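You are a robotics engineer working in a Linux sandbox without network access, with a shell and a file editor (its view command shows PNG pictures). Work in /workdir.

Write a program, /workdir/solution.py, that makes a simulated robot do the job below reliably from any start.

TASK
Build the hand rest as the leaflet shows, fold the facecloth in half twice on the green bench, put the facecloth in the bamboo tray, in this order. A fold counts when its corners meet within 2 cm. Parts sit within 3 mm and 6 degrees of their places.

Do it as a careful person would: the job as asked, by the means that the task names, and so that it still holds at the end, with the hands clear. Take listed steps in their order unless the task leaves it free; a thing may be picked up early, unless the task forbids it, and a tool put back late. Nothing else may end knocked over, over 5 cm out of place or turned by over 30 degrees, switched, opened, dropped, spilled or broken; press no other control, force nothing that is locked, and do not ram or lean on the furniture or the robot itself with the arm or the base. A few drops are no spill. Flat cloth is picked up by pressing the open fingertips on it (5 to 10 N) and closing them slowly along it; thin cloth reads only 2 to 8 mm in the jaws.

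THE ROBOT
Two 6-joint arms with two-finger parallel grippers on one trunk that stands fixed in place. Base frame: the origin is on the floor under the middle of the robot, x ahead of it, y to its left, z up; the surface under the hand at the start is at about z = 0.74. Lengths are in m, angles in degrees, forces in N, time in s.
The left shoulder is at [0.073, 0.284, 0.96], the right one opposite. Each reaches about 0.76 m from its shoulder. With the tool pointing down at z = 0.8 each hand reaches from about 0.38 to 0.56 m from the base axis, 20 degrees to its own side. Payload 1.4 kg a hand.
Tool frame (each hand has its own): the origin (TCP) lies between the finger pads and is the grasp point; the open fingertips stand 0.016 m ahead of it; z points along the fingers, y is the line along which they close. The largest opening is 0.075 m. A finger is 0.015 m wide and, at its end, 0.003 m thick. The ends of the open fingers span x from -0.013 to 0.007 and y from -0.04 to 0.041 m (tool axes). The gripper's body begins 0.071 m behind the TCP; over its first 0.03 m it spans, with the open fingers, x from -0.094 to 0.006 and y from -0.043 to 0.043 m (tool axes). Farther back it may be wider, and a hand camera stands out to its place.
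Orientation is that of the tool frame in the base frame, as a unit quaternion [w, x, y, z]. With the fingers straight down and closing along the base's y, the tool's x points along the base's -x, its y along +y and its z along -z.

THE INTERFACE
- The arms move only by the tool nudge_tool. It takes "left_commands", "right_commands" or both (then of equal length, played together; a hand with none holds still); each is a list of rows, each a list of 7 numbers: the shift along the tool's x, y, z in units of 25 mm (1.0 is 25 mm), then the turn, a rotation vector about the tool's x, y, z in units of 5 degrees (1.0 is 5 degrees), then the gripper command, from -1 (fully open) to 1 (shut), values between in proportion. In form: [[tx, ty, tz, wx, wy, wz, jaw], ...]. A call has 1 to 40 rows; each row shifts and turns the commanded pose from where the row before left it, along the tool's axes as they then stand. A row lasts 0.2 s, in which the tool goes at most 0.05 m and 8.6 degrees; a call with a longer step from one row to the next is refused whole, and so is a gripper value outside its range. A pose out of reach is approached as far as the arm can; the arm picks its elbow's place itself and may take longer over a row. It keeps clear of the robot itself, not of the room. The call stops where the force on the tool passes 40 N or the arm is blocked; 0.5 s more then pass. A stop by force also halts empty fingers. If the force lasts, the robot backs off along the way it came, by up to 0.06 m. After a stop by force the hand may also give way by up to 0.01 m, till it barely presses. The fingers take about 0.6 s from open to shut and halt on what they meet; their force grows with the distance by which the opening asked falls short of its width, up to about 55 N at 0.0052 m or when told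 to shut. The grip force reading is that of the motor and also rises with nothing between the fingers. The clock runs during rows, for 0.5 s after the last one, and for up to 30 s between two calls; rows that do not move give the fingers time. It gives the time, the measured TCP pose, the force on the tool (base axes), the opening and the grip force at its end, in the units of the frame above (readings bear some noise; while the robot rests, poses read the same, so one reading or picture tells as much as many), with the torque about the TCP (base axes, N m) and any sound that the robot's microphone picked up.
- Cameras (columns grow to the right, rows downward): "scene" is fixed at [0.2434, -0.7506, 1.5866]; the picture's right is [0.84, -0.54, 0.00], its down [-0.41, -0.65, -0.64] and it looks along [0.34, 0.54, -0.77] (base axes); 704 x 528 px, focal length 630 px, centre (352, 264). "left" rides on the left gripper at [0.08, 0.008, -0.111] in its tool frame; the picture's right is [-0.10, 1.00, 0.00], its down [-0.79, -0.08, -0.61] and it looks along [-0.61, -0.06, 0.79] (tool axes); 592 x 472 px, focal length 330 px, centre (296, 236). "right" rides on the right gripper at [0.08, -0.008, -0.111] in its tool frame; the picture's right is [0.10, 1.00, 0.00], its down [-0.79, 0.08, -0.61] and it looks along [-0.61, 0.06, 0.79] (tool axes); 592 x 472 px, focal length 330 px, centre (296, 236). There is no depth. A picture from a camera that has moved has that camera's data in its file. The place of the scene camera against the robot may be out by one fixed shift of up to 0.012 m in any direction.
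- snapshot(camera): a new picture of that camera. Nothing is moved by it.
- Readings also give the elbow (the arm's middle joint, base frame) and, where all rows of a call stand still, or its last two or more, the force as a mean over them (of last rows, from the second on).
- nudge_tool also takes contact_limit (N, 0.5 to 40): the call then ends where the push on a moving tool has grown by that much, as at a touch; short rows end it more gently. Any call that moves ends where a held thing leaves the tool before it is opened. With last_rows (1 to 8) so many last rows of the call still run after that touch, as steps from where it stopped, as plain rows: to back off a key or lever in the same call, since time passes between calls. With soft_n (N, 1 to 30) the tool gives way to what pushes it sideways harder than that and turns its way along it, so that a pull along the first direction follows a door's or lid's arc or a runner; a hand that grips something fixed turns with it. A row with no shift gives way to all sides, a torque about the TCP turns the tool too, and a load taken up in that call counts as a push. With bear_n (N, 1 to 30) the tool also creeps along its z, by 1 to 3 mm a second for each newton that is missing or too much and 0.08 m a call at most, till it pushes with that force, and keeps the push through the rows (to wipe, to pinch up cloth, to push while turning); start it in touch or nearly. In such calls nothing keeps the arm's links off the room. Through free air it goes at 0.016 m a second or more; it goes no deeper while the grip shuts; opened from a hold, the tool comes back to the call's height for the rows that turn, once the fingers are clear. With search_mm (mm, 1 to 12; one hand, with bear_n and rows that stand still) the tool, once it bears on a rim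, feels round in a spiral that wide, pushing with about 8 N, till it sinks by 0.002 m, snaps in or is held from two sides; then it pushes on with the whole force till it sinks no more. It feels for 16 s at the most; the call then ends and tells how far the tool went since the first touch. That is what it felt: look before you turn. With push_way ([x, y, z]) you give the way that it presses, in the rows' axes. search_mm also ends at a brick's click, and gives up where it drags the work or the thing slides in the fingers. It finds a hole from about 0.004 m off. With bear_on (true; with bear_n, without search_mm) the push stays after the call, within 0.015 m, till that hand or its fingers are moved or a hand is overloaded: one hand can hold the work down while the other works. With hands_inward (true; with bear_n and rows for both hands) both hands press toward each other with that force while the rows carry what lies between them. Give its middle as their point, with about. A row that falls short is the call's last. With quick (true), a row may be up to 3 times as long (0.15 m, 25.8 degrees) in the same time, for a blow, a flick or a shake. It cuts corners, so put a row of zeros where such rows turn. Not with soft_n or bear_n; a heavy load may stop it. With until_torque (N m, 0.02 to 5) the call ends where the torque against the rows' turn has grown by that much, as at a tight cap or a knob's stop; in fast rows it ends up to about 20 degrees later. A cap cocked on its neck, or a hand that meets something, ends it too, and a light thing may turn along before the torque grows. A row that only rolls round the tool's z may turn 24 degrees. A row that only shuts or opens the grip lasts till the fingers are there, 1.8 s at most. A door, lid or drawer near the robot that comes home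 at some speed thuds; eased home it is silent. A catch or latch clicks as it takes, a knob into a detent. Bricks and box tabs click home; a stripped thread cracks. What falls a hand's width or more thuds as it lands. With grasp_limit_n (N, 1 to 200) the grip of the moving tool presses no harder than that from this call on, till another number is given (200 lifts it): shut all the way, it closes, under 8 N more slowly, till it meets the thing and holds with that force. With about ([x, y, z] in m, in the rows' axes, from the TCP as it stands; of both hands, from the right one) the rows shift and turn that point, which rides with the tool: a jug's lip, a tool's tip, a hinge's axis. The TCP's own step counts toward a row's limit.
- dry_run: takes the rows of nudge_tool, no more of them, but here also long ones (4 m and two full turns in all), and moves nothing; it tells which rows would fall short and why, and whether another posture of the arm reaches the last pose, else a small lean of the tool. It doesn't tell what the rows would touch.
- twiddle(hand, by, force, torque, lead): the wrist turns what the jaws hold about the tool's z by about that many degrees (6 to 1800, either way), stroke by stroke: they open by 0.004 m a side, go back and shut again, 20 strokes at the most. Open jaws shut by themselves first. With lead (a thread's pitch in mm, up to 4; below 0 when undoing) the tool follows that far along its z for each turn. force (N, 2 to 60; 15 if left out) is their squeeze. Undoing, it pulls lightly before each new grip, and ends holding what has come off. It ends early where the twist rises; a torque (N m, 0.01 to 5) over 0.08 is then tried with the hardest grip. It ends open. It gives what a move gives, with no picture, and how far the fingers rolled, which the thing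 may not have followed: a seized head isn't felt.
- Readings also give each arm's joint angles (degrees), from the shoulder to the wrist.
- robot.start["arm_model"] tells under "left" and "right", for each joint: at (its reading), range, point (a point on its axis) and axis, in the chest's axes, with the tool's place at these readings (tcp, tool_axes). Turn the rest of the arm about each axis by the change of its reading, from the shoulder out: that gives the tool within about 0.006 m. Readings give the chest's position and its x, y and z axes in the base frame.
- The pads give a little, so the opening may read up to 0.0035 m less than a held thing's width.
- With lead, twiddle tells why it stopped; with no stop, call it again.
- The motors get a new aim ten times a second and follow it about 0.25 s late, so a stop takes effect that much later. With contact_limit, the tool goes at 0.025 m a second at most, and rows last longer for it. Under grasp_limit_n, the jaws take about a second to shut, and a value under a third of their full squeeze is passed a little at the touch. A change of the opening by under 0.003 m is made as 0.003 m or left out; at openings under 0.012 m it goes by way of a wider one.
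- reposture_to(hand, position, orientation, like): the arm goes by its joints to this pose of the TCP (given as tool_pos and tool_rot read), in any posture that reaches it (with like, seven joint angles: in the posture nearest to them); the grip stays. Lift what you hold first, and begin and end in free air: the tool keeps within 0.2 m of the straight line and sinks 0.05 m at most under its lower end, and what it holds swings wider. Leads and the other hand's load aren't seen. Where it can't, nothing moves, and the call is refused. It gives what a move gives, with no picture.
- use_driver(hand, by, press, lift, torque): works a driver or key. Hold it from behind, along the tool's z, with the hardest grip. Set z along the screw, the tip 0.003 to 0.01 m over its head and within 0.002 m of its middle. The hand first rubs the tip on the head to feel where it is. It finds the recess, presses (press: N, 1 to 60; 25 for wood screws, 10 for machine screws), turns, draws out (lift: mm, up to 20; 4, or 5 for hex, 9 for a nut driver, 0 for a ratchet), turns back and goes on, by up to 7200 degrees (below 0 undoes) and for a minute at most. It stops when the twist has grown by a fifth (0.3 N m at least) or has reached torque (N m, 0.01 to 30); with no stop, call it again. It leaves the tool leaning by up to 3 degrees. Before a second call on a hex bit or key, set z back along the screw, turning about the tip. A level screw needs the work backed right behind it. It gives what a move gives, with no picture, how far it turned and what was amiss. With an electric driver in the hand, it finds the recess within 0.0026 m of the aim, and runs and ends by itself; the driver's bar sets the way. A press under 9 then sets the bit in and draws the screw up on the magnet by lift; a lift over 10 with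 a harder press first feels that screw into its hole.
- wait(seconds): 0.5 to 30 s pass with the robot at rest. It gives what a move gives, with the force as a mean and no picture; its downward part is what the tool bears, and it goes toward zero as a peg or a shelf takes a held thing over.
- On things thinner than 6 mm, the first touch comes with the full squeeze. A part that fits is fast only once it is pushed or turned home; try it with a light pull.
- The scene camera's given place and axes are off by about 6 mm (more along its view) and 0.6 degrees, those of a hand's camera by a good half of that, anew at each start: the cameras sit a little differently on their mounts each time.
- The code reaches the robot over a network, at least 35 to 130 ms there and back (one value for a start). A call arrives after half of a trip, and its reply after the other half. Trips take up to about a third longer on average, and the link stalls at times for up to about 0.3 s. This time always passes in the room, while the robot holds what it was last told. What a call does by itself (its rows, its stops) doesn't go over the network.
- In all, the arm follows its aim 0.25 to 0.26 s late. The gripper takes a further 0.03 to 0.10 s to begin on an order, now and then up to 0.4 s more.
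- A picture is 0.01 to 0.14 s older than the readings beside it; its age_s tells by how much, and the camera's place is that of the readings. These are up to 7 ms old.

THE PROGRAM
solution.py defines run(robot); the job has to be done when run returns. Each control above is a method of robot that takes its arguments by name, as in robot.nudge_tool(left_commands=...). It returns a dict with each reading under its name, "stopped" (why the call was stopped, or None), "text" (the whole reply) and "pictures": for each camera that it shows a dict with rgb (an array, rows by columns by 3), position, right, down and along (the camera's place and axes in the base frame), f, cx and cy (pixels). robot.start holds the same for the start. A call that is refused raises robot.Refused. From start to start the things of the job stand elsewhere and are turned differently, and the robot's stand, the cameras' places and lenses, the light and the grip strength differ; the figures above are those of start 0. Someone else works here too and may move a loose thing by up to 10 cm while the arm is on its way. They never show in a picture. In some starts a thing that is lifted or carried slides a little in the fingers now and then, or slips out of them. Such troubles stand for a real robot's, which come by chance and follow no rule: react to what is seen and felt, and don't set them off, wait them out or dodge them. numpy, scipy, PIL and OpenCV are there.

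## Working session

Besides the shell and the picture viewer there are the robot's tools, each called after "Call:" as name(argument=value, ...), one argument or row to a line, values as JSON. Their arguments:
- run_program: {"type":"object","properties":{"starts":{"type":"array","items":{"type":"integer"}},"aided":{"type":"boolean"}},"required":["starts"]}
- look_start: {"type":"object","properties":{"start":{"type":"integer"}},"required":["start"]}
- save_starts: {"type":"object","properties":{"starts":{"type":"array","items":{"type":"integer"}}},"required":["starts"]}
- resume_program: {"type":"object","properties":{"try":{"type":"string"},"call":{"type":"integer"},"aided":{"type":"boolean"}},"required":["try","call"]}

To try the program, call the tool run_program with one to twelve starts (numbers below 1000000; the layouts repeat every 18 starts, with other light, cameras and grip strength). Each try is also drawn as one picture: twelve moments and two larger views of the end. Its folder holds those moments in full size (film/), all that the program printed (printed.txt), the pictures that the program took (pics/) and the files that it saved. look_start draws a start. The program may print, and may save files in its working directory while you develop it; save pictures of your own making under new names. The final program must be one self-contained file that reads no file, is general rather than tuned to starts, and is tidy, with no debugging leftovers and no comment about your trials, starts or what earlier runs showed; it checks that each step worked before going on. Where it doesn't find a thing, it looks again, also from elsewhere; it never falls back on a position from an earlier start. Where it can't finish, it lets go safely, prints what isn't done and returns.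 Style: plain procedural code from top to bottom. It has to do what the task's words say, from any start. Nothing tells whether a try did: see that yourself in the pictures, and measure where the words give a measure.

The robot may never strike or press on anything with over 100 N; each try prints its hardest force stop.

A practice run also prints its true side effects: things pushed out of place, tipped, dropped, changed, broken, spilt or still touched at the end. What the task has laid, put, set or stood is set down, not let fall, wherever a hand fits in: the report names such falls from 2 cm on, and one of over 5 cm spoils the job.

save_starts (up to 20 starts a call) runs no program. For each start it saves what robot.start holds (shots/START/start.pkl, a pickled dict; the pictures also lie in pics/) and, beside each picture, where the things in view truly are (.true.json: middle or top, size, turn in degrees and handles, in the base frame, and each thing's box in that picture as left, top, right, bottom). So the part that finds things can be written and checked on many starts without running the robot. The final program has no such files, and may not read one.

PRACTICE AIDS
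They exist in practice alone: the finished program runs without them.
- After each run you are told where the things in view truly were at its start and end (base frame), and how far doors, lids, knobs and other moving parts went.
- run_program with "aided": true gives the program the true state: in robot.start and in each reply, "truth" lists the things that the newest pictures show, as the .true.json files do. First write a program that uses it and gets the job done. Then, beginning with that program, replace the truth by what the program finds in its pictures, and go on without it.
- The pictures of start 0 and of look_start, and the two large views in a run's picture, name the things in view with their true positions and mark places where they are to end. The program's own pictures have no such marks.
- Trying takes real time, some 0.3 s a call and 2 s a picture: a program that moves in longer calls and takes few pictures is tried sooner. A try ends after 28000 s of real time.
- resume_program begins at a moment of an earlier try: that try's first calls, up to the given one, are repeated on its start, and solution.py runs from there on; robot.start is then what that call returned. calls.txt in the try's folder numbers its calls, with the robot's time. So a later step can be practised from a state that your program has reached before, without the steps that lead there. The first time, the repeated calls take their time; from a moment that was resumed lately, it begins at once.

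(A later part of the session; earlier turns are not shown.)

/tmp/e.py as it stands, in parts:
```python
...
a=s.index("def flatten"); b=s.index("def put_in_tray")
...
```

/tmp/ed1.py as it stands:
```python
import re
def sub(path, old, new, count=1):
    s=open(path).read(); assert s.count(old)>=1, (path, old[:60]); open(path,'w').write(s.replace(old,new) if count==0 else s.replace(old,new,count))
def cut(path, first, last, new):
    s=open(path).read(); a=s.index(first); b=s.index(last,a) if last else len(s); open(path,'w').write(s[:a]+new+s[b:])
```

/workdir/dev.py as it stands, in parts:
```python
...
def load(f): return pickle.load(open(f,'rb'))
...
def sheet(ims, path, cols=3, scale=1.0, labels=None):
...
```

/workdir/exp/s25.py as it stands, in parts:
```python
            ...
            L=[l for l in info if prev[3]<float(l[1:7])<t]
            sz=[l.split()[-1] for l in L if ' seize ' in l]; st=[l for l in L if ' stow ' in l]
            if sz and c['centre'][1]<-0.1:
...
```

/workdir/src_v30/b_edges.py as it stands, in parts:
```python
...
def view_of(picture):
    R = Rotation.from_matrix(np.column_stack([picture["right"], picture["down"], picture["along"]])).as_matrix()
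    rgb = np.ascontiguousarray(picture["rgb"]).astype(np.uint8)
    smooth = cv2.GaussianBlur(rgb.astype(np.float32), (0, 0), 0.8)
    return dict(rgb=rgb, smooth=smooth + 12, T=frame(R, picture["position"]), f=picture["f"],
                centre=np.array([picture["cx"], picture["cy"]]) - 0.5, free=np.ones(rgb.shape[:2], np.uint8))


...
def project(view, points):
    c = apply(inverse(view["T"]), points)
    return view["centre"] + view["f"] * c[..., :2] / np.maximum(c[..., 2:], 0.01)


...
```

```bash
cd /workdir && python3 - <<'E'
exec(open('/tmp/ed1.py').read())
sub('exp/s25.py',"re.sub(r'\\s+',' ',st[-1].split(']')[-2])","re.sub(r'\\s+',' ',st[-1].split(']')[-2]) if st else ''")
sub('exp/s25.py',"if ' stow ' in l]","if '  stow right' in l]")
E
python3 exp/s25.py 066,069
```

```text
066_181 pitch 10 at (407 81) h-14  d: (  9  -4) (  8  -9) ( 15 -19)  o0.0089 touch [-0.8 1.2 2.7] 3.4 F [8, 9, 9, 7, 8, 9, 0] to 
066_182 pitch 10 at (484 -10) h-12  d: (  0  -4) (  3 -13) (  2 -20)  o0.0089 touch [0.3 0.5 0.4] 4.0 F [7, 7, 8, 9, 8, 9, 2] to 
066_184 pitch 10 at (451 50) h -4  d: (  2  -5) (  8 -14) ( 11 -23)  o0.0099 touch [0.2 1.3 1.6] 3.0 F [7, 7, 8, 9, 8, 9, 10] to 
069_202 pitch 10 at (437 20) h-16  d: (  2  -2) (  7 -10) ( 10 -13)  o0.0089 touch [1.5 1.8 3. ] 2.7 F [8, 9, 9, 10, 9, 10] to 
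069_213 pitch 10 at (395 42) h-18  d: (  6  -3) (  6  -4) (  8 -11)  o0.0081 touch [0.4 2.8 1.9] 3.1 F [8, 8, 8, 9, 9, 10] to 
066_192 pitch 15 at (505 -3) h -3  d: (  9  -8) ( 14 -21) ( 19 -34)  o0.0089 touch [-1.5 0.8 1.9] 3.0 F [8, 8, 9, 9, 10, 10, 0] to  [-64. 10. 15.
069_199 pitch 15 at (414 92) h -8  d: (  4  -2) ( 12 -12) ( 10 -16)  o0.008 touch [1.4 2.1 3.5] 1.9 F [8, 8, 9, 10, 9, 8] to 
066_183 pitch 20 at (542 -16) h -4  d: (  7  -4) ( 10  -4) ( 12 -15)  o0.0083 touch [0.5 0.9 1. ] 4.3 F [7, 7, 6, 9, 8, 8, 1] to  [-73. 25. 15.
066_188 pitch 20 at (453 38) h -7  d: (  2  -4) ( 13 -12) (  8 -16)  o0.0084 touch [1.5 1.4 2.4] 3.3 F [9, 9, 9, 10, 11, 9, 11] to 
069_214 pitch 20 at (528 6) h  0  d: ( 10 -12) ( 17 -19) ( 19 -33)  o0.009 touch [-0. 1.1 2.7] 2.9 F [8, 8, 7, 9, 10, 10] to  [-67. 10. 15.
066_185 pitch 25 at (476 99) h  0  d: (  5  -1) (  8 -11) (  8 -21)  o0.0083 touch [1.6 0.3 2.2] 1.9 F [7, 7, 7, 9, 9, 10, 0] to 
066_194 pitch 25 at (546 28) h  8  d: ( 67   2) ( 66  -2) ( 69 -17)  o0.0073 touch [1.1 1.6 1.1] 3.5 F [8, 8, 10, 9, 10, 10, 1] to  [-71. 25. 15.
069_198 pitch 25 at (552 -9) h 12  d: (  9  -7) ( 20 -21) ( 21 -43)  o0.0092 touch [1.1 1.9 4.2] 2.1 F [7, 7, 8, 10, 8, 1] to  [-92. 25. 15.
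069_200 pitch 25 at (561 8) h -4  d: (  7  -4) ( 13  -7) (  9 -12)  o0.0087 touch [0.1 2.1 2.7] 4.3 F [8, 8, 7, 9, 7, 9] to  [21. 15. 15.
069_201 pitch 25 at (548 4) h 13  d: (  4  -3) (  9  -2) ( 10  -8)  o0.0084 touch [-0.2 0.1 2.4] 1.6 F [7, 10, 10, 10, 10, 10] to  [-73. 25. 15.
069_204 pitch 25 at (491 84) h 20  d: (  5 -11) (  8 -15) ( 14 -18)  o0.0103 touch [0.5 0.7 3.2] 3.0 F [9, 8, 10, 9, 10, 10] to  [ 8. 10. 15.
066_180 pitch 30 at (575 0) h  4  d: (  7  -1) ( 21  -9) ( 18 -12)  o0.0084 touch [2.9 0.8 2.3] 2.2 F [8, 10, 10, 10, 10, 12, 1] to  [-92. 25. 15.
066_187 pitch 30 at (538 44) h 15  d: (  2   0) ( 10  -8) ( 10 -18)  o0.0085 touch [0.4 1.4 4. ] 3.2 F [8, 8, 7, 9, 9, 9, 0] to  [-18. 25. 15.
069_207 pitch 30 at (560 39) h 11  d: ( 10  -9) ( 10 -17) ( 15 -34)  o0.0086 touch [-0. 0.4 2.5] 4.2 F [7, 6, 8, 8, 8, 8] to  [-47. 25. 15.
069_208 pitch 35 at (578 22) h  7  d: ( 19 -22) ( 28 -27) ( 32 -34)  o0.0092 touch [-0.7 1.5 3.4] 3.4 F [9, 8, 8, 8, 8, 8] to  [-80. 25. 15.
069_206 pitch 40 at (544 112) h  3  d: (  8  -9) ( 15 -16) ( 17 -19)  o0.0091 touch [2.6 3.8 6.6] 3.0 F [8, 9, 9, 9, 8, 7] to  [17. 25. 15.
```

```bash
cd /workdir && for s in 198 199 213 200 202 206 207 208 214; do echo == $s; grep -E " drag |crease|miss" runs/069_start$s/log.txt | awk '/ drag /{p=1} p' | cut -c10-130 | sed 's/(np.float.*//' | head -8; done; sed -n 1,40p exp/s18.py
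```

```text
== 198
  drag 0.075 0.243 [ 5.3 82.1  0. ] [36, 29] inset [34.2] 
  crease z 69 far 95/4 rear 92/2 D 183 side 22/5 0.004 0.0033
  crease z 64 far 61/5 rear 107/3 D 161 side 32/4 0.004 0.0033
  crease z 37 far 43/5 rear 138/-1 D 162 side 39/3 0.004 0.0033
  miss [([-1.3, -3.0, -3.1], 0.0034), ([-1.5, 2.0, 1.4], 0.004)]
== 199
  drag 0.135 0.181 [ 0.3 81.1  0. ] [35, 30] inset [37.2] 
  crease z 72 far 116/5 rear 78/3 D 193 side 29/5 0.0053 0.0035
  nocrease 62 None side 38/2
  nocrease None None side 39/4
  miss [([-4.1, -6.5, -5.1], 0.0035), ([-1.0, 2.2, -0.7], 0.0056)]
== 213
  drag 0.135 0.181 [-2.3 84.   0. ] [36, 30] inset [35.3] 
  crease z 74 far 106/0 rear 89/0 D 190 side 28/0 0.0031 0.0034
  crease z 65 far 63/0 rear 115/-1 D 166 side 35/0 0.0031 0.0034
  nocrease 47 None side 36/-1
  miss [([-3.2, -5.4, -3.9], 0.0031), ([-2.5, 4.9, 0.4], 0.0031)]
== 200
  drag 0.075 0.246 [10.6 78.6  0. ] [36, 30] inset [34.8] 
  crease z 67 far 104/0 rear 87/-5 D 186 side 33/-3 0.0053 0.0025
  crease z 66 far 64/0 rear 112/-4 D 166 side 34/-3 0.0053 0.0025
  nocrease 45 None side 32/-2
  miss [([-1.0, -0.7, -0.1], 0.0025), ([-0.2, 1.5, -0.8], 0.0055)]
== 202
  drag 0.105 0.214 [ 7.2 72.1  0. ] [41, 32] inset [40.] 
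  crease z 71 far 105/-1 rear 87/0 D 186 None 0.0036 0.0059
  crease z 66 far 61/0 rear 114/-3 D 163 side 30/0 0.0036 0.0059
  nocrease 42 None side 40/-4
  miss [([-0.8, -4.4, -3.0], 0.0059), ([-0.6, 1.9, 0.2], 0.0036)]
== 206
  drag 0.105 0.214 [ 6.  64.8  0. ] [41, 31] inset [40.] 
  crease z 74 far 87/1 rear 104/-1 D 183 side 38/1 0.0038 0.0049
  crease z 69 far 62/1 rear 111/0 D 163 side 36/4 0.0038 0.0049
  nocrease None None side 45/0
  miss [([-1.3, -4.4, -1.4], 0.0049), ([-0.7, 2.3, -1.3], 0.0038)]
== 207
  drag 0.09 0.229 [ 4.7 84.5  0. ] [36, 30] inset [30.5] 
  crease z 74 far 98/0 rear 86/-3 D 180 None 0.0058 0.0032
  crease z 64 far 62/0 rear 119/-10 D 170 side 15/0 0.0058 0.0032
  crease z 37 far 43/0 rear 142/-10 D 162 side 24/0 0.0058 0.0032
  miss [([0.4, -1.3, -0.2], 0.0032), ([-0.6, 0.3, -0.9], 0.0058)]
== 208
  drag 0.075 0.23 [ 7.7 77.4  0. ] [37, 29] inset [34.5] 
  crease z 70 far 114/1 rear 91/-1 D 200 side 34/1 0.0024 0.0031
  crease z 66 far 64/2 rear 102/0 D 160 side 34/2 0.0024 0.0033
  crease z 35 far 47/3 rear 128/-5 D 157 side 34/1 0.0024 0.0033
  miss [([-1.8, -3.8, -0.3], 0.0033), ([-0.5, 1.0, -0.2], 0.0024)]
== 214
  drag 0.105 0.211 [ 2.5 83.1  0. ] [36, 31] inset [33.2] 
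  crease z 67 far 104/3 rear 83/0 D 183 side 27/0 0.0041 0.0052
  crease z 67 far 61/0 rear 103/0 D 156 side 30/0 0.0041 0.0052
  crease z 38 far 43/2 rear 130/0 D 154 side 32/0 0.0041 0.0052
  miss [([-3.5, -4.4, -1.0], 0.0052), ([-0.2, 1.6, -0.8], 0.0041)]
# second fold, stage by stage
exec(open('/workdir/dev.py').read())
import re
for d in sorted(sum([glob.glob(f'/workdir/runs/{r}_start*') for r in sys.argv[1].split(',')],[])):
    strip=None
    for l in open(d+'/log.txt'):
        if ' TRUTH ' not in l: continue
        tag=l.split('TRUTH ')[1].split()[0]
        E=np.array(eval(re.search(r'(\[\[.*?\]\])',l)[1]),float)
        if strip:
            near,far,h=strip; R=turn(UP,-h)
            n=R@(E[near[1]]-E[near[0]]); f=R@(E[far[1]]-E[far[0]])
            out+=' %s(%d %d %d|%d)'%(tag[:3],*n,f[0])
            if tag in('folded','undone','state'): print(out); strip=None
        if tag=='folded' and np.ptp(E[:,:2],axis=0).max()>200:
            o=np.argsort(E[:,0]); near,far=o[:2],o[2:]
            near=near[np.argsort(E[near,2])]; far=far[np.argsort(E[far,2])]
            if abs(near[0]-far[0])==2: far=far[::-1]
            h=heading_of(E[far[0]]-E[near[0]]); R=turn(UP,-h)
            n=R@(E[near[1]]-E[near[0]]); f=R@(E[far[1]]-E[far[0]])
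            strip=(near,far,h); out=d[-3:]+' (%d %d|%d)'%(*n[:2],f[0])
```

```bash
cd /workdir && for s in 201 206 211 204 198 213 202 208; do echo == $s; grep -E " marks |miss|shut|TRUTH (over|opened|folded)" runs/069_start$s/log.txt | awk '/ marks /{p=1} p' | cut -c10-150 | sed 's/open 0.*top [0-9.]*//; s/\.0\]/]/g; s/\.0,/,/g' | head -8; done
```

```text
== 201
  marks {'l': ([-8, -24], 0.0025)}
  marks {'l': ([-8, -24], 0.0025), 'r': (None, 0.0025)}
  marks {'r': ([-5, -12], 0.0025)}
  marks {'r': ([-5, -12], 0.0025)}
  miss [([9, 0.9, 1.6], 0.0025), ([-9.6, -2.3, -0.7], 0.0025)]
TRUTH over  [[589, 11, 766], [322, -34, 762], [301, -46, 743], [590, -6, 745]] sides [271, 31, 292, 27] 
TRUTH opened  [[600, -11, 752], [317, -66, 749], [298, -41, 743], [590, -6, 743]] sides [288, 32, 294, 14] 
TRUTH folded  [[600, -11, 752], [317, -66, 750], [298, -41, 743], [590, -6, 743]] sides [288, 32, 294, 14] 
== 206
  marks {'l': ([1, -10], 0.0023)}
  marks {'l': ([4, -11], 0.0023), 'r': ([-6, 13], 0.0027)}
  marks {'r': ([-6, 13], 0.0027)}
  marks {'r': ([-6, 13], 0.0027)}
  miss [([10.1, 0.4, -0.4], 0.0023), ([-12.8, 0.5, -1.8], 0.0027)]
TRUTH over  [[613, 129, 771], [340, 113, 759], [307, 101, 743], [604, 101, 745]] sides [274, 39, 297, 39] 
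TRUTH opened  [[619, 104, 750], [332, 84, 755], [305, 101, 743], [603, 101, 745]] sides [288, 34, 298, 17] 
TRUTH folded  [[619, 104, 750], [332, 84, 755], [305, 101, 743], [603, 101, 745]] sides [288, 34, 298, 17] 
== 211
  marks {'l': ([-9, 29], 0.0022)}
  marks {'l': ([-7, 26], 0.0022), 'r': ([-14, 23], 0.0024)}
  marks {'r': ([-14, 23], 0.0024)}
  marks {'r': ([-15, 21], 0.0024)}
  miss [([12.3, 2.9, 0.3], 0.0022), ([-12.6, -3.3, 0], 0.0024)]
TRUTH over  [[548, 72, 769], [287, 8, 762], [269, -11, 743], [556, 48, 745]] sides [269, 32, 293, 35] 
TRUTH opened  [[560, 52, 750], [286, -24, 755], [269, -11, 743], [556, 48, 744]] sides [284, 25, 293, 8] 
TRUTH folded  [[560, 52, 750], [286, -24, 755], [269, -11, 743], [556, 48, 744]] sides [284, 25, 293, 8] 
== 204
  marks {'l': ([6, 52], 0.0027)}
  marks {'l': ([9, 54], 0.0027), 'r': ([39, 4], 0.0025)}
  marks {'r': ([43, -1], 0.0025)}
  marks {'r': ([43, -1], 0.0025)}
  miss [([1.7, 0.4, 0], 0.0027), ([-1.7, -0.5, 0.2], 0.0025)]
TRUTH over  [[644, 158, 743], [362, 85, 745], [380, 93, 760], [630, 176, 770]] sides [291, 25, 264, 35] 
TRUTH opened  [[644, 158, 743], [362, 85, 743], [373, 75, 749], [651, 142, 756]] sides [291, 16, 286, 22] 
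TRUTH folded  [[644, 158, 743], [362, 85, 743], [373, 75, 749], [651, 142, 756]] sides [291, 16, 286, 22] 
== 198
  marks {'l': ([6, -14], 0.0029)}
  marks {'l': ([9, -12], 0.0029), 'r': ([4, -1], 0.0024)}
  marks {'r': ([7, -1], 0.0024)}
  marks {'r': ([7, -1], 0.0024)}
  miss [([10.8, 1.5, 0.5], 0.0029), ([-12.2, -1.3, 0.8], 0.0024)]
TRUTH over  [[601, 15, 773], [332, -43, 772], [303, -47, 743], [594, -8, 758]] sides [275, 41, 294, 28] 
TRUTH opened  [[611, -8, 757], [323, -56, 748], [303, -47, 743], [596, -14, 750]] sides [292, 22, 295, 18] 
TRUTH folded  [[611, -8, 757], [323, -56, 748], [303, -47, 743], [596, -14, 750]] sides [292, 22, 295, 18] 
== 213
  marks {'l': ([-6, -2], 0.0023)}
  marks {'l': ([-1, -5], 0.0023), 'r': ([-1, 3], 0.0023)}
  marks {'r': ([1, 2], 0.0023)}
  marks {'r': ([-1, 5], 0.0023)}
  miss [([10.3, 0.4, 1.5], 0.0023), ([-9.6, -0.9, -2.8], 0.0023)]
TRUTH over  [[601, 199, 775], [326, 157, 769], [303, 155, 743], [597, 173, 744]] sides [278, 35, 295, 41] 
TRUTH opened  [[607, 177, 751], [319, 147, 748], [302, 155, 743], [597, 173, 743]] sides [290, 19, 296, 13] 
TRUTH folded  [[607, 177, 751], [319, 147, 748], [302, 155, 743], [597, 173, 743]] sides [290, 19, 296, 13] 
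== 202
  marks {'l': ([2, -5], 0.0025)}
  marks {'l': ([2, -8], 0.0025), 'r': (None, 0.0025)}
  marks {'r': ([2, -2], 0.0025)}
  marks {'r': ([2, -2], 0.0025)}
  miss [([7.6, 0.3, 0.6], 0.0025), ([-7.7, -1.5, -3.5], 0.0025)]
TRUTH over  [[296, 116, 747], [313, 129, 759], [602, 139, 773], [593, 113, 744]] sides [25, 290, 40, 297] 
TRUTH opened  [[297, 116, 750], [314, 119, 754], [605, 115, 753], [594, 112, 746]] sides [18, 291, 13, 297] 
TRUTH folded  [[297, 116, 750], [314, 119, 754], [605, 115, 753], [594, 112, 746]] sides [18, 291, 13, 297] 
== 208
  marks {'l': ([8, 12], 0.0024)}
  marks {'l': ([8, 9], 0.0024), 'r': ([6, 7], 0.0024)}
  marks {'r': ([6, 7], 0.0024)}
  marks {'r': ([6, 7], 0.0024)}
  miss [([9.6, 1.3, 0.2], 0.0024), ([-9.1, -0.6, 1.2], 0.0024)]
TRUTH over  [[605, 48, 772], [333, 3, 766], [313, -4, 743], [607, 25, 745]] sides [276, 31, 295, 36] 
TRUTH opened  [[618, 23, 750], [327, -7, 749], [313, -3, 743], [607, 25, 743]] sides [293, 16, 295, 13] 
TRUTH folded  [[618, 23, 750], [327, -7, 749], [313, -3, 743], [607, 25, 743]] sides [293, 16, 295, 13] 
```

```bash
cd /workdir && cat > exp/s26.py <<'E'
exec(open('/workdir/dev.py').read())
ims=[];lab=[]
for s in sys.argv[2].split(','):
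    fs=sorted(glob.glob(f'/workdir/runs/{sys.argv[1]}_start{s}/snap_*'))
    k=next(i for i,f in enumerate(fs) if f.endswith('scene_over.pkl'))
    r=load(fs[k]); E=np.array([q for q in r['truth'] if q['name']=='facecloth'][0]['own_corners']); p=E[E[:,0].argmin()]+[0.03,0.04,0.01]
    for f in (fs[k-1],fs[k+1]):
        ims.append(cv2.resize(load(f)['pic']['rgb'][60:400,120:480],(300,283))); lab.append(s+f.split('_')[-1][:6])
    for f in (fs[k],fs[k+2]):
        r=load(f); v=view_of(r['pic']); u=project(v,p).astype(int)
        ims.append(cv2.resize(r['pic']['rgb'][u[1]-42:u[1]+43,u[0]-45:u[0]+45],(300,283),interpolation=cv2.INTER_CUBIC)); lab.append(s+f.split('_')[-1][:6])
sheet(ims,'pics/a.png',4,1.0,lab)
E
rm -f pics/a.png; python3 exp/s26.py 069 201,206,211,213
```

```text
(no output)
```

View /workdir/pics/a.png

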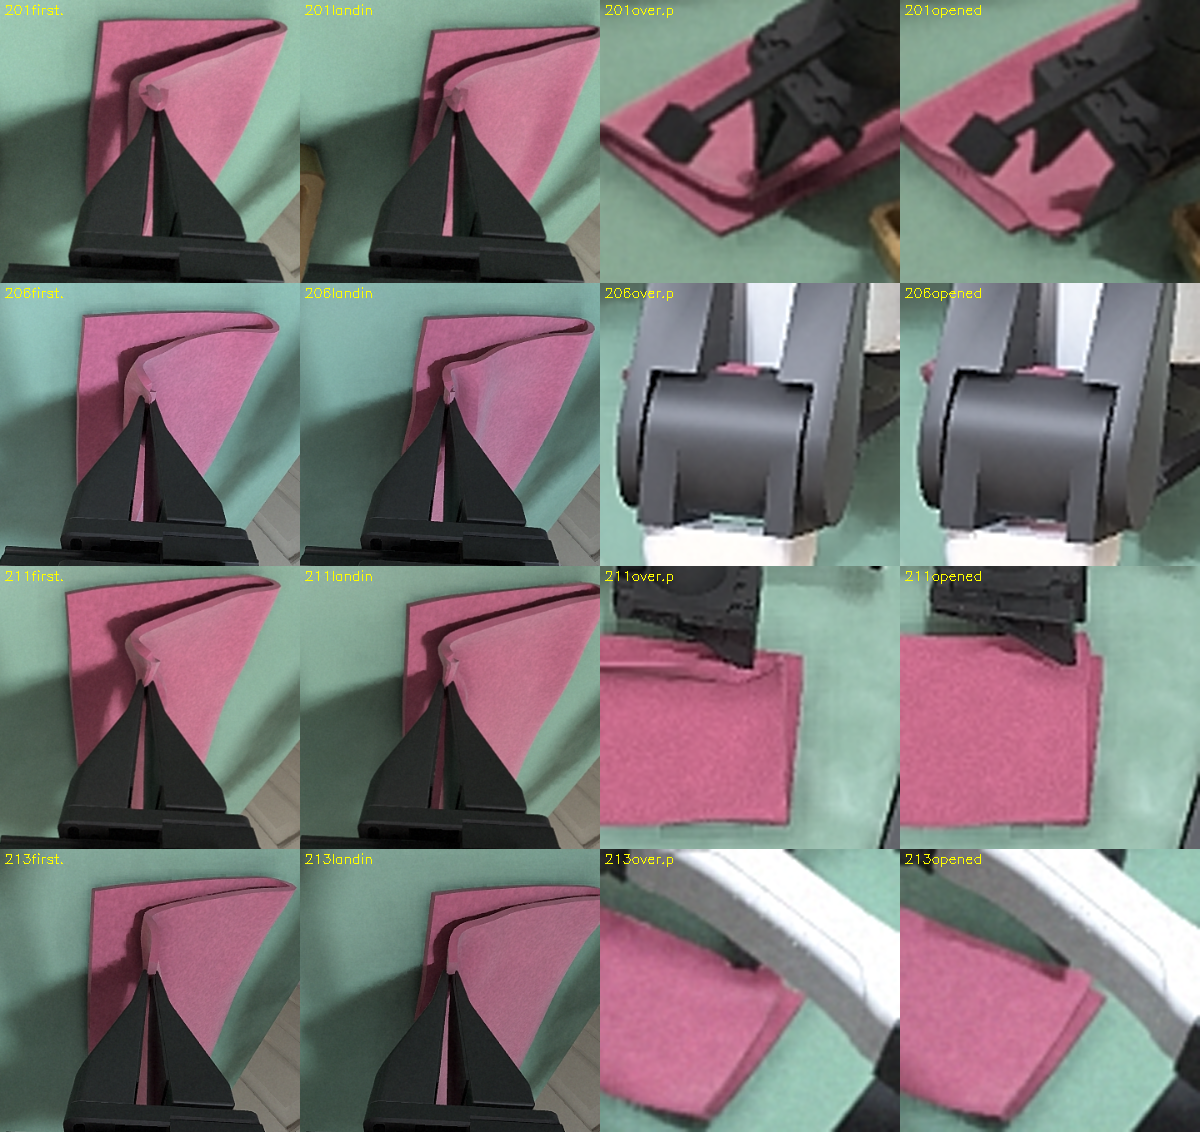

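```bash
cd /workdir && awk '{t=substr($0,2,6)+0} t>455' runs/069_start211/log.txt | grep -v "TRUTH\|survey\|marks" | cut -c1-130 | head -60
```

```text
[ 456.9]   shut left [12.4 -8.9 -4.9] [-3.2, 1.4, 11.1] 0.0022
[ 463.6]   seize right 6 [-35.  -5.]
[ 469.5]   touched right [ 0.2 -0.9 -2.3] 6.8
[ 473.5]   shut right [11.7  4.  -2.5] [-2.4, 0.5, 8.5] 0.0025
[ 474.9]   room 6 24
[ 474.9]   room 6 23
[ 474.9]   room 6 6
[ 495.9]   miss [([12.3, 2.9, 0.3], 0.0022), ([-12.6, -3.3, 0.0], 0.0024)]
[ 518.8] FIT strip [304.2 148.1  17.8] [ 8.8 21.9] [317.4 155.2] gap [13.5 17.3]
[ 528.0]   seize right 32 [-22.8  15.4]
[ 528.0]   replanned 187
[ 528.0]   seize right 271 None
[ 550.5] FIT strip [304.2 149.1  17.3] [ 8.5 20.6] [317.3 155.5] gap [ 8.2 19. ]
[ 559.7]   seize right 32 [-24.4  13.8]
[ 559.7]   replanned 186
[ 559.7]   seize right 271 None
[ 582.3] FIT strip [304.9 148.8  16.9] [ 8.9 19.7] [317.2 154.7] gap [ 8.2 17.9]
[ 591.5]   seize right 32 [-21.8  13.8]
[ 591.5]   replanned 148
[ 591.5]   seize right 233 None
[ 614.2] FIT packet [305.5 148.1  15.6] [10.6  0. ] [316.  153.9] gap [0 0]
[ 614.2] FIT packet [305.5 148.1  15.6] [10.6  0. ] [316.  153.9] gap [0 0]
[ 614.2] FIT strip [305.5 148.1  15.6] [10.6 22. ] [316.  153.9] gap [ 9.2 20. ]
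[ 614.2] pair 3 3 yaw -5
[ 614.2] target [0.43 0.02] cost 15 of 15
[ 614.2] REOPEN 2
[ 618.5]   seize left 1 [1.7 2.8]
[ 627.0]   touched left [-0.7  0.1 -5.5] 2.6
[ 631.1]   shut left [ 4.9  7.9 -7.6] [-0.1, -1.7, 6.4] 0.0066
[ 636.3] PEEL left 2 0 False 0.0404
[ 637.6]   seize left 1 [1.7 7.8]
[ 644.7]   touched left [ 0.2 -0.2 -6.1] 3.2
[ 648.7]   shut left [ 3.2  4.3 -7.4] [-0.8, -1.6, 5.6] 0.0042
[ 650.1] PEEL left 2 1 True 0.0042
[ 661.9]   seize right 15 None
[ 661.9] PEEL right 1 0 False 0.075
[ 663.3]   seize right 15 None
[ 663.3] PEEL right 1 0 False 0.075
[ 695.8] FIT packet [295.6 144.2  19.2] [6.7 0. ] [308.  213.9] gap [0 0]
[ 695.8] FIT strip [295.6 144.2  19.2] [6.7 2. ] [308.  213.9] gap [1.3 1.5]
[ 695.8] shape [181.1 295.2 129.9] [156.4 162.2] area 231
[ 695.8] pair 257 85 yaw 6
[ 695.8] pair 2 6 yaw -10
[ 695.8] target [0.44 0.1 ] cost 22 of 15
[ 695.8] pull [-27, -17, -34, -21, -47, 26, -17, -1] [0.5  0.16] [0.6 0.2]
[ 709.8]   pulled left -17.4 [-9.3 -4.6 -9.9] [-3.3, -0.6, 1.2]
[ 727.5] shape [179.3 295.2 128.1] [159.4 164.5] area 232
[ 727.5] pair 24 26 yaw 5
[ 727.5] pair 3 3 yaw -5
[ 727.5] target [0.43 0.02] cost 15 of 15
[ 727.5] pair 28 21 yaw -8
[ 727.5] pair 5 1 yaw 2
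[ 727.5] pair 414 41 yaw -6
[ 727.5] pair 3 4 yaw -8
[ 727.5] shove -52 -> -160 -135 left [0.33 0.06] [0.21 0.11]
[ 743.0]   pulled left -13.9 [12.7 -3.6  1. ] [3.3, -1.4, 9.5]
[ 753.5]   cut short: ['joint 4 at its end (1 is at the shoulder']
[ 754.5] shape [174.6 304.6 124.4] [169.5 154.4] area 226
[ 754.5] pair 695 1110 yaw -26
[ 754.5] FAILED the facecloth would not lie flat
```

```bash
cd /workdir && for s in 199 207; do echo == $s; awk '{t=substr($0,2,6)+0} t>190' runs/069_start$s/log.txt | grep -E "TRUTH (state|hung|gripped)|pull |shove|pair|seize|cut" | sed 's/top [0-9.]* //; s/sides.*//' | cut -c1-140 | head -48; done
```

```text
== 199
[ 195.0] TRUTH state open 0.43 [[464, 291, 743], [378, 243, 750], [595, 233, 743], [546, 401, 745]] 
[ 195.0] pair 1 229 yaw -54
[ 195.0] pair 1 15 yaw -25
[ 195.0] pull [-192, -172, -62, -4, -3, 378, -81, 339] [0.42 0.24] [0.3  0.17]
[ 223.0] TRUTH state open 0.58 [[388, 262, 743], [285, 177, 747], [528, 181, 743], [542, 362, 745]] 
[ 223.0] pair 133 21 yaw -4
[ 223.0] pair 2 5 yaw -10
[ 223.0] pull [-83, -72, -28, 29, -17, 398, -161, -75] [0.39 0.3 ] [0.32 0.39]
[ 255.2] TRUTH state open 0.69 [[347, 312, 743], [281, 202, 748], [524, 194, 743], [494, 424, 745]] 
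[ 255.2] pair 20 16 yaw 6
[ 255.2] pair 2 5 yaw -10
[ 255.2] pair 20 16 yaw 6
[ 258.9]   seize left 27 [-2.5  0. ]
[ 275.0]   seize right 16 [-2.5 10. ]
[ 287.0] TRUTH gripped open 0.65 [[341, 314, 743], [291, 187, 755], [519, 192, 743], [481, 427, 745]] 
[ 291.0] TRUTH hung open 0.19 [[247, 372, 997], [192, 349, 777], [358, 335, 743], [267, 443, 876]] 
[ 323.4] TRUTH state open 0.43 [[541, 323, 748], [316, 382, 753], [378, 326, 743], [420, 416, 745]] 
[ 323.4] pair 27 31 yaw 4
[ 323.4] pair 1 5 yaw -5
[ 323.4] pull [-156, -141, -20, 147, -12, 506, -91, 61] [0.33 0.24] [0.27 0.15]
[ 346.2] TRUTH state open 0.42 [[485, 257, 748], [256, 285, 749], [319, 237, 743], [357, 337, 744]] 
[ 346.2] pair 391 36 yaw 8
[ 346.2] pair 2 5 yaw -10
[ 346.2] pair 423 36 yaw -1
[ 346.2] pair 3 16 yaw -2
[ 346.2] pair 620 418 yaw -26
[ 346.2] pair 1 7 yaw -18
[ 346.2] shove -83 -> -172 -149 left [0.38 0.31] [0.25 0.28]
[ 369.5]   cut short: ['joint 4 at its end (1 is at the shoulder']
[ 370.6] TRUTH state open 0.41 [[395, 291, 748], [189, 225, 753], [267, 211, 743], [246, 303, 745]] 
[ 370.6] pair 252 1323 yaw -56
[ 370.6] pair 2 5 yaw -10
[ 370.6] pair 8 16 yaw -3
[ 370.6] pair 624 379 yaw -25
[ 370.6] pair 1 10 yaw -19
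[ 370.6] pair 443 36 yaw 0
[ 370.6] shove -142 -> -184 -176 left [0.27 0.12] [0.35 0.1 ]
[ 390.6] TRUTH state open 0.41 [[396, 296, 748], [219, 163, 751], [294, 182, 743], [246, 275, 744]] 
[ 390.6] pair 27 488 yaw -34
[ 390.6] pair 2 5 yaw -10
[ 390.6] pair 7 16 yaw -1
[ 390.6] pair 608 384 yaw -23
[ 390.6] pair 2 12 yaw -15
[ 390.6] pair 486 36 yaw -5
[ 390.6] shove -176 -> -202 -194 left [0.44 0.3 ] [0.39 0.36]
[ 414.3] TRUTH state open 0.43 [[345, 328, 749], [222, 157, 752], [294, 183, 743], [224, 262, 744]] 
[ 414.3] pair 18 78 yaw -21
[ 414.3] pair 2 5 yaw -10
== 207
[ 215.3] TRUTH state open 0.47 [[371, 255, 743], [347, 139, 753], [578, 213, 743], [466, 386, 745]] 
[ 215.3] pair 0 81 yaw -63
[ 215.3] pair 1 383 yaw -45
[ 215.3] pair 2 6 yaw -5
[ 215.3] pull [-112, -54, -34, -22, -25, 10, -57, 338] [0.35 0.23] [0.32 0.38]
[ 247.3] TRUTH state open 0.62 [[329, 397, 743], [337, 243, 749], [578, 211, 743], [521, 412, 746]] 
[ 247.3] pair 7 23 yaw 10
[ 247.3] pair 3 6 yaw -10
[ 247.3] pair 7 23 yaw 10
[ 254.9]   seize left 8 [0. 0.]
[ 272.4]   seize right 21 [-5.  22.5]
[ 284.0] TRUTH gripped open 0.56 [[333, 406, 746], [332, 258, 749], [576, 209, 743], [521, 413, 746]] 
[ 288.6] TRUTH hung open 0.1 [[280, 219, 1037], [241, 69, 1048], [337, 65, 810], [318, 201, 829]] 
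[ 307.9] TRUTH state open 0.73 [[679, 128, 743], [627, -3, 747], [431, 8, 743], [396, 211, 743]] 
[ 307.9] pair 24 18 yaw -18
[ 307.9] pair 2 6 yaw -15
[ 307.9] pull [-121, -111, 12, 20, 4, 80, -92, -72] [0.35 0.03] [ 0.29 -0.03]
[ 337.6] TRUTH state open 0.72 [[609, 119, 743], [573, -18, 743], [376, -20, 743], [321, 163, 743]] 
[ 337.6] pair 24 18 yaw -11
[ 337.6] pair 3 6 yaw -10
[ 337.6] pair 24 18 yaw -10
[ 337.6] pair 3 8 yaw -12
[ 337.6] pair 18 18 yaw -9
[ 337.6] pair 3 8 yaw -8
[ 337.6] shove -132 -> -170 -157 right [0.33 0.14] [0.24 0.05]
[ 381.5] TRUTH state open 0.71 [[516, 157, 743], [555, 11, 743], [362, -32, 743], [232, 82, 743]] 
[ 381.5] pair 491 18 yaw 13
[ 381.5] pair 3 6 yaw -10
[ 381.5] pair 29 18 yaw -14
[ 381.5] pair 3 6 yaw -12
[ 381.5] pair 13 18 yaw -10
[ 381.5] pair 3 8 yaw -4
[ 381.5] shove -147 -> -194 -183 left [0.45 0.12] [0.37 0.14]
[ 409.8] TRUTH state open 0.66 [[439, 189, 743], [534, 45, 743], [362, -32, 743], [228, 82, 743]] 
[ 409.8] pair 730 14 yaw 24
[ 409.8] pair 3 6 yaw -10
[ 409.8] pair 29 16 yaw -5
[ 409.8] pair 4 18 yaw -13
[ 409.8] pair 4 18 yaw -18
[ 409.8] pair 3 6 yaw -3
[ 409.8] shove -133 -> -167 -163 right [ 0.34 -0.08] [ 0.36 -0.12]
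[ 444.3] TRUTH state open 0.69 [[437, 187, 743], [535, 45, 743], [360, -47, 743], [219, 50, 743]] 
[ 444.3] pair 17 529 yaw -62
[ 444.3] pair 3 6 yaw -10
[ 444.3] pair 3 16 yaw -13
[ 444.3] pair 9 21 yaw -15
[ 444.3] pair 3 6 yaw -5
[ 444.3] pair 30 21 yaw -7
```

```bash
cd /workdir && for d in runs/069* runs/066*; do echo -n "${d#runs/} "; grep -E " meet |  seize | strip |TRUTH folded" $d/log.txt | awk '/ meet /{m=$(NF-1)} / strip \[/{printf "meet %s strip %s%s%s%s ", m,$4,$5,$6,$7; n=2; f=1; next} / seize /&&n>0{n--; sub(/.*seize /,""); printf "%s ",$0} /TRUTH folded/&&f{sub(/.*top [0-9.]* /,""); sub(/sides.*/,""); print; exit}' | tr -s ' ' | tr -d '\n'; echo; done | cut -c1-190
```

```text
069_start198 meet 0.86 strip [30-62]151 left 8 [-2.5 0. ] right 3 [-5. 2.5] [[611, -8, 757], [323, -56, 748], [303, -47, 743], [596, -14, 750]] 
069_start199 meet 0.0 strip [30161]251 left 3 [-5. 2.5] right 6 [-2.5 5. ] [[597, 205, 743], [307, 161, 745], [324, 159, 751], [612, 207, 753]] 
069_start200 meet 0.86 strip [3010]173 left 3 [-2.5 0. ] right 6 [-2.5 0. ] [[617, 12, 751], [325, 16, 753], [306, 22, 743], [603, 8, 743]] 
069_start201 meet 0.93 strip [30-42]161 left 4 [0. 0.] right 6 [0. 0.] [[600, -11, 752], [317, -66, 750], [298, -41, 743], [590, -6, 743]] 
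069_start202 meet 0.91 strip [30110]194 left 7 [0. 0.] right 1 [-2.5 5. ] [[297, 116, 750], [314, 119, 754], [605, 115, 753], [594, 112, 746]] 
069_start204 meet 0.83 strip [3281]212 left 10 [-5. 5.] right 3 [0. 2.5] [[644, 158, 743], [362, 85, 743], [373, 75, 749], [651, 142, 756]] 
069_start206 meet 0.89 strip [3281]220 left 7 [-2.5 2.5] right 3 [0. 0.] [[619, 104, 750], [332, 84, 755], [305, 101, 743], [603, 101, 745]] 
069_start207 meet 0.9 strip [30-32]152 left 10 [-5. 0.] right 1 [-2.5 0. ] [[621, 42, 744], [331, -7, 744], [348, -7, 749], [637, 42, 744]] 
069_start208 meet 0.95 strip [31-21]180 left 4 [0. 2.5] right 6 [0. 0.] [[618, 23, 750], [327, -7, 749], [313, -3, 743], [607, 25, 743]] 
069_start211 meet 0.83 strip [30-32]151 left 4 [-17.5 -5. ] left 4 [-27.5 -5. ] [[560, 52, 750], [286, -24, 755], [269, -11, 743], [556, 48, 744]] 
069_start213 meet 0.95 strip [30151]235 left 1 [-7.5 5. ] right 10 [ 5. -10.] [[607, 177, 751], [319, 147, 748], [302, 155, 743], [597, 173, 743]] 
069_start214 meet 0.83 strip [3211]186 left 4 [-2.5 0. ] right 6 [-2.5 0. ] [[609, 8, 755], [318, 3, 757], [303, 8, 743], [599, 8, 748]] 
066_start180 meet 0.84 strip [30-31]159 left 14 [0. 0.] right 1 [-2.5 2.5] [[611, 7, 754], [322, -20, 749], [307, -19, 743], [605, 2, 743]] 
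066_start181 meet 0.91 strip [30161]251 left 3 [-2.5 -5. ] right 5 [ 0. -5.] [[572, 174, 752], [280, 174, 753], [275, 168, 743], [569, 176, 745]] 
066_start182 meet 0.86 strip [3231]191 left 5 [-5. 0.] right 2 [-2.5 5. ] [[324, 36, 746], [336, 41, 750], [626, 60, 757], [616, 53, 745]] 
066_start183 meet 0.94 strip [30-21]163 left 7 [-2.5 2.5] right 6 [0. 0.] [[607, -9, 753], [314, -1, 749], [301, -1, 743], [598, -12, 745]] 
066_start184 meet 0.9 strip [30110]197 left 2 [ 0. -2.5] right 5 [-2.5 5. ] [[604, 102, 752], [311, 117, 748], [297, 124, 743], [591, 99, 746]] 
066_start185 meet 0.92 strip [30161]251 left 3 [5. 0.] right 6 [0. 2.5] [[594, 175, 752], [304, 165, 748], [293, 169, 744], [583, 174, 745]] 
066_start187 meet 0.96 strip [30-21]159 left 7 [-5. 0.] right 6 [-2.5 10. ] [[343, -1, 759], [313, 5, 743], [600, 66, 743], [618, 56, 744]] 
066_start188 meet 0.89 strip [3281]216 left 4 [-2.5 2.5] right 3 [-5. 7.5] [[634, 161, 743], [351, 92, 753], [353, 101, 753], [629, 121, 747]] 
066_start189 
066_start191 meet 0.88 strip [30171]301 left 3 [-2.5 5. ] right 7 [-2.5 5. ] [[600, 206, 751], [315, 192, 750], [291, 194, 743], [589, 203, 744]] 
066_start192 meet 0.8 strip [3221]201 left 8 [2.5 0. ] right 1 [-2.5 0. ] [[633, 20, 755], [338, 18, 749], [318, 18, 743], [616, 17, 748]] 
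066_start194 meet 0.93 strip [30-11]168 left 3 [-7.5 2.5] right 7 [-2.5 5. ] [[299, 5, 743], [312, 0, 761], [598, 28, 759], [590, 32, 743]] 
```

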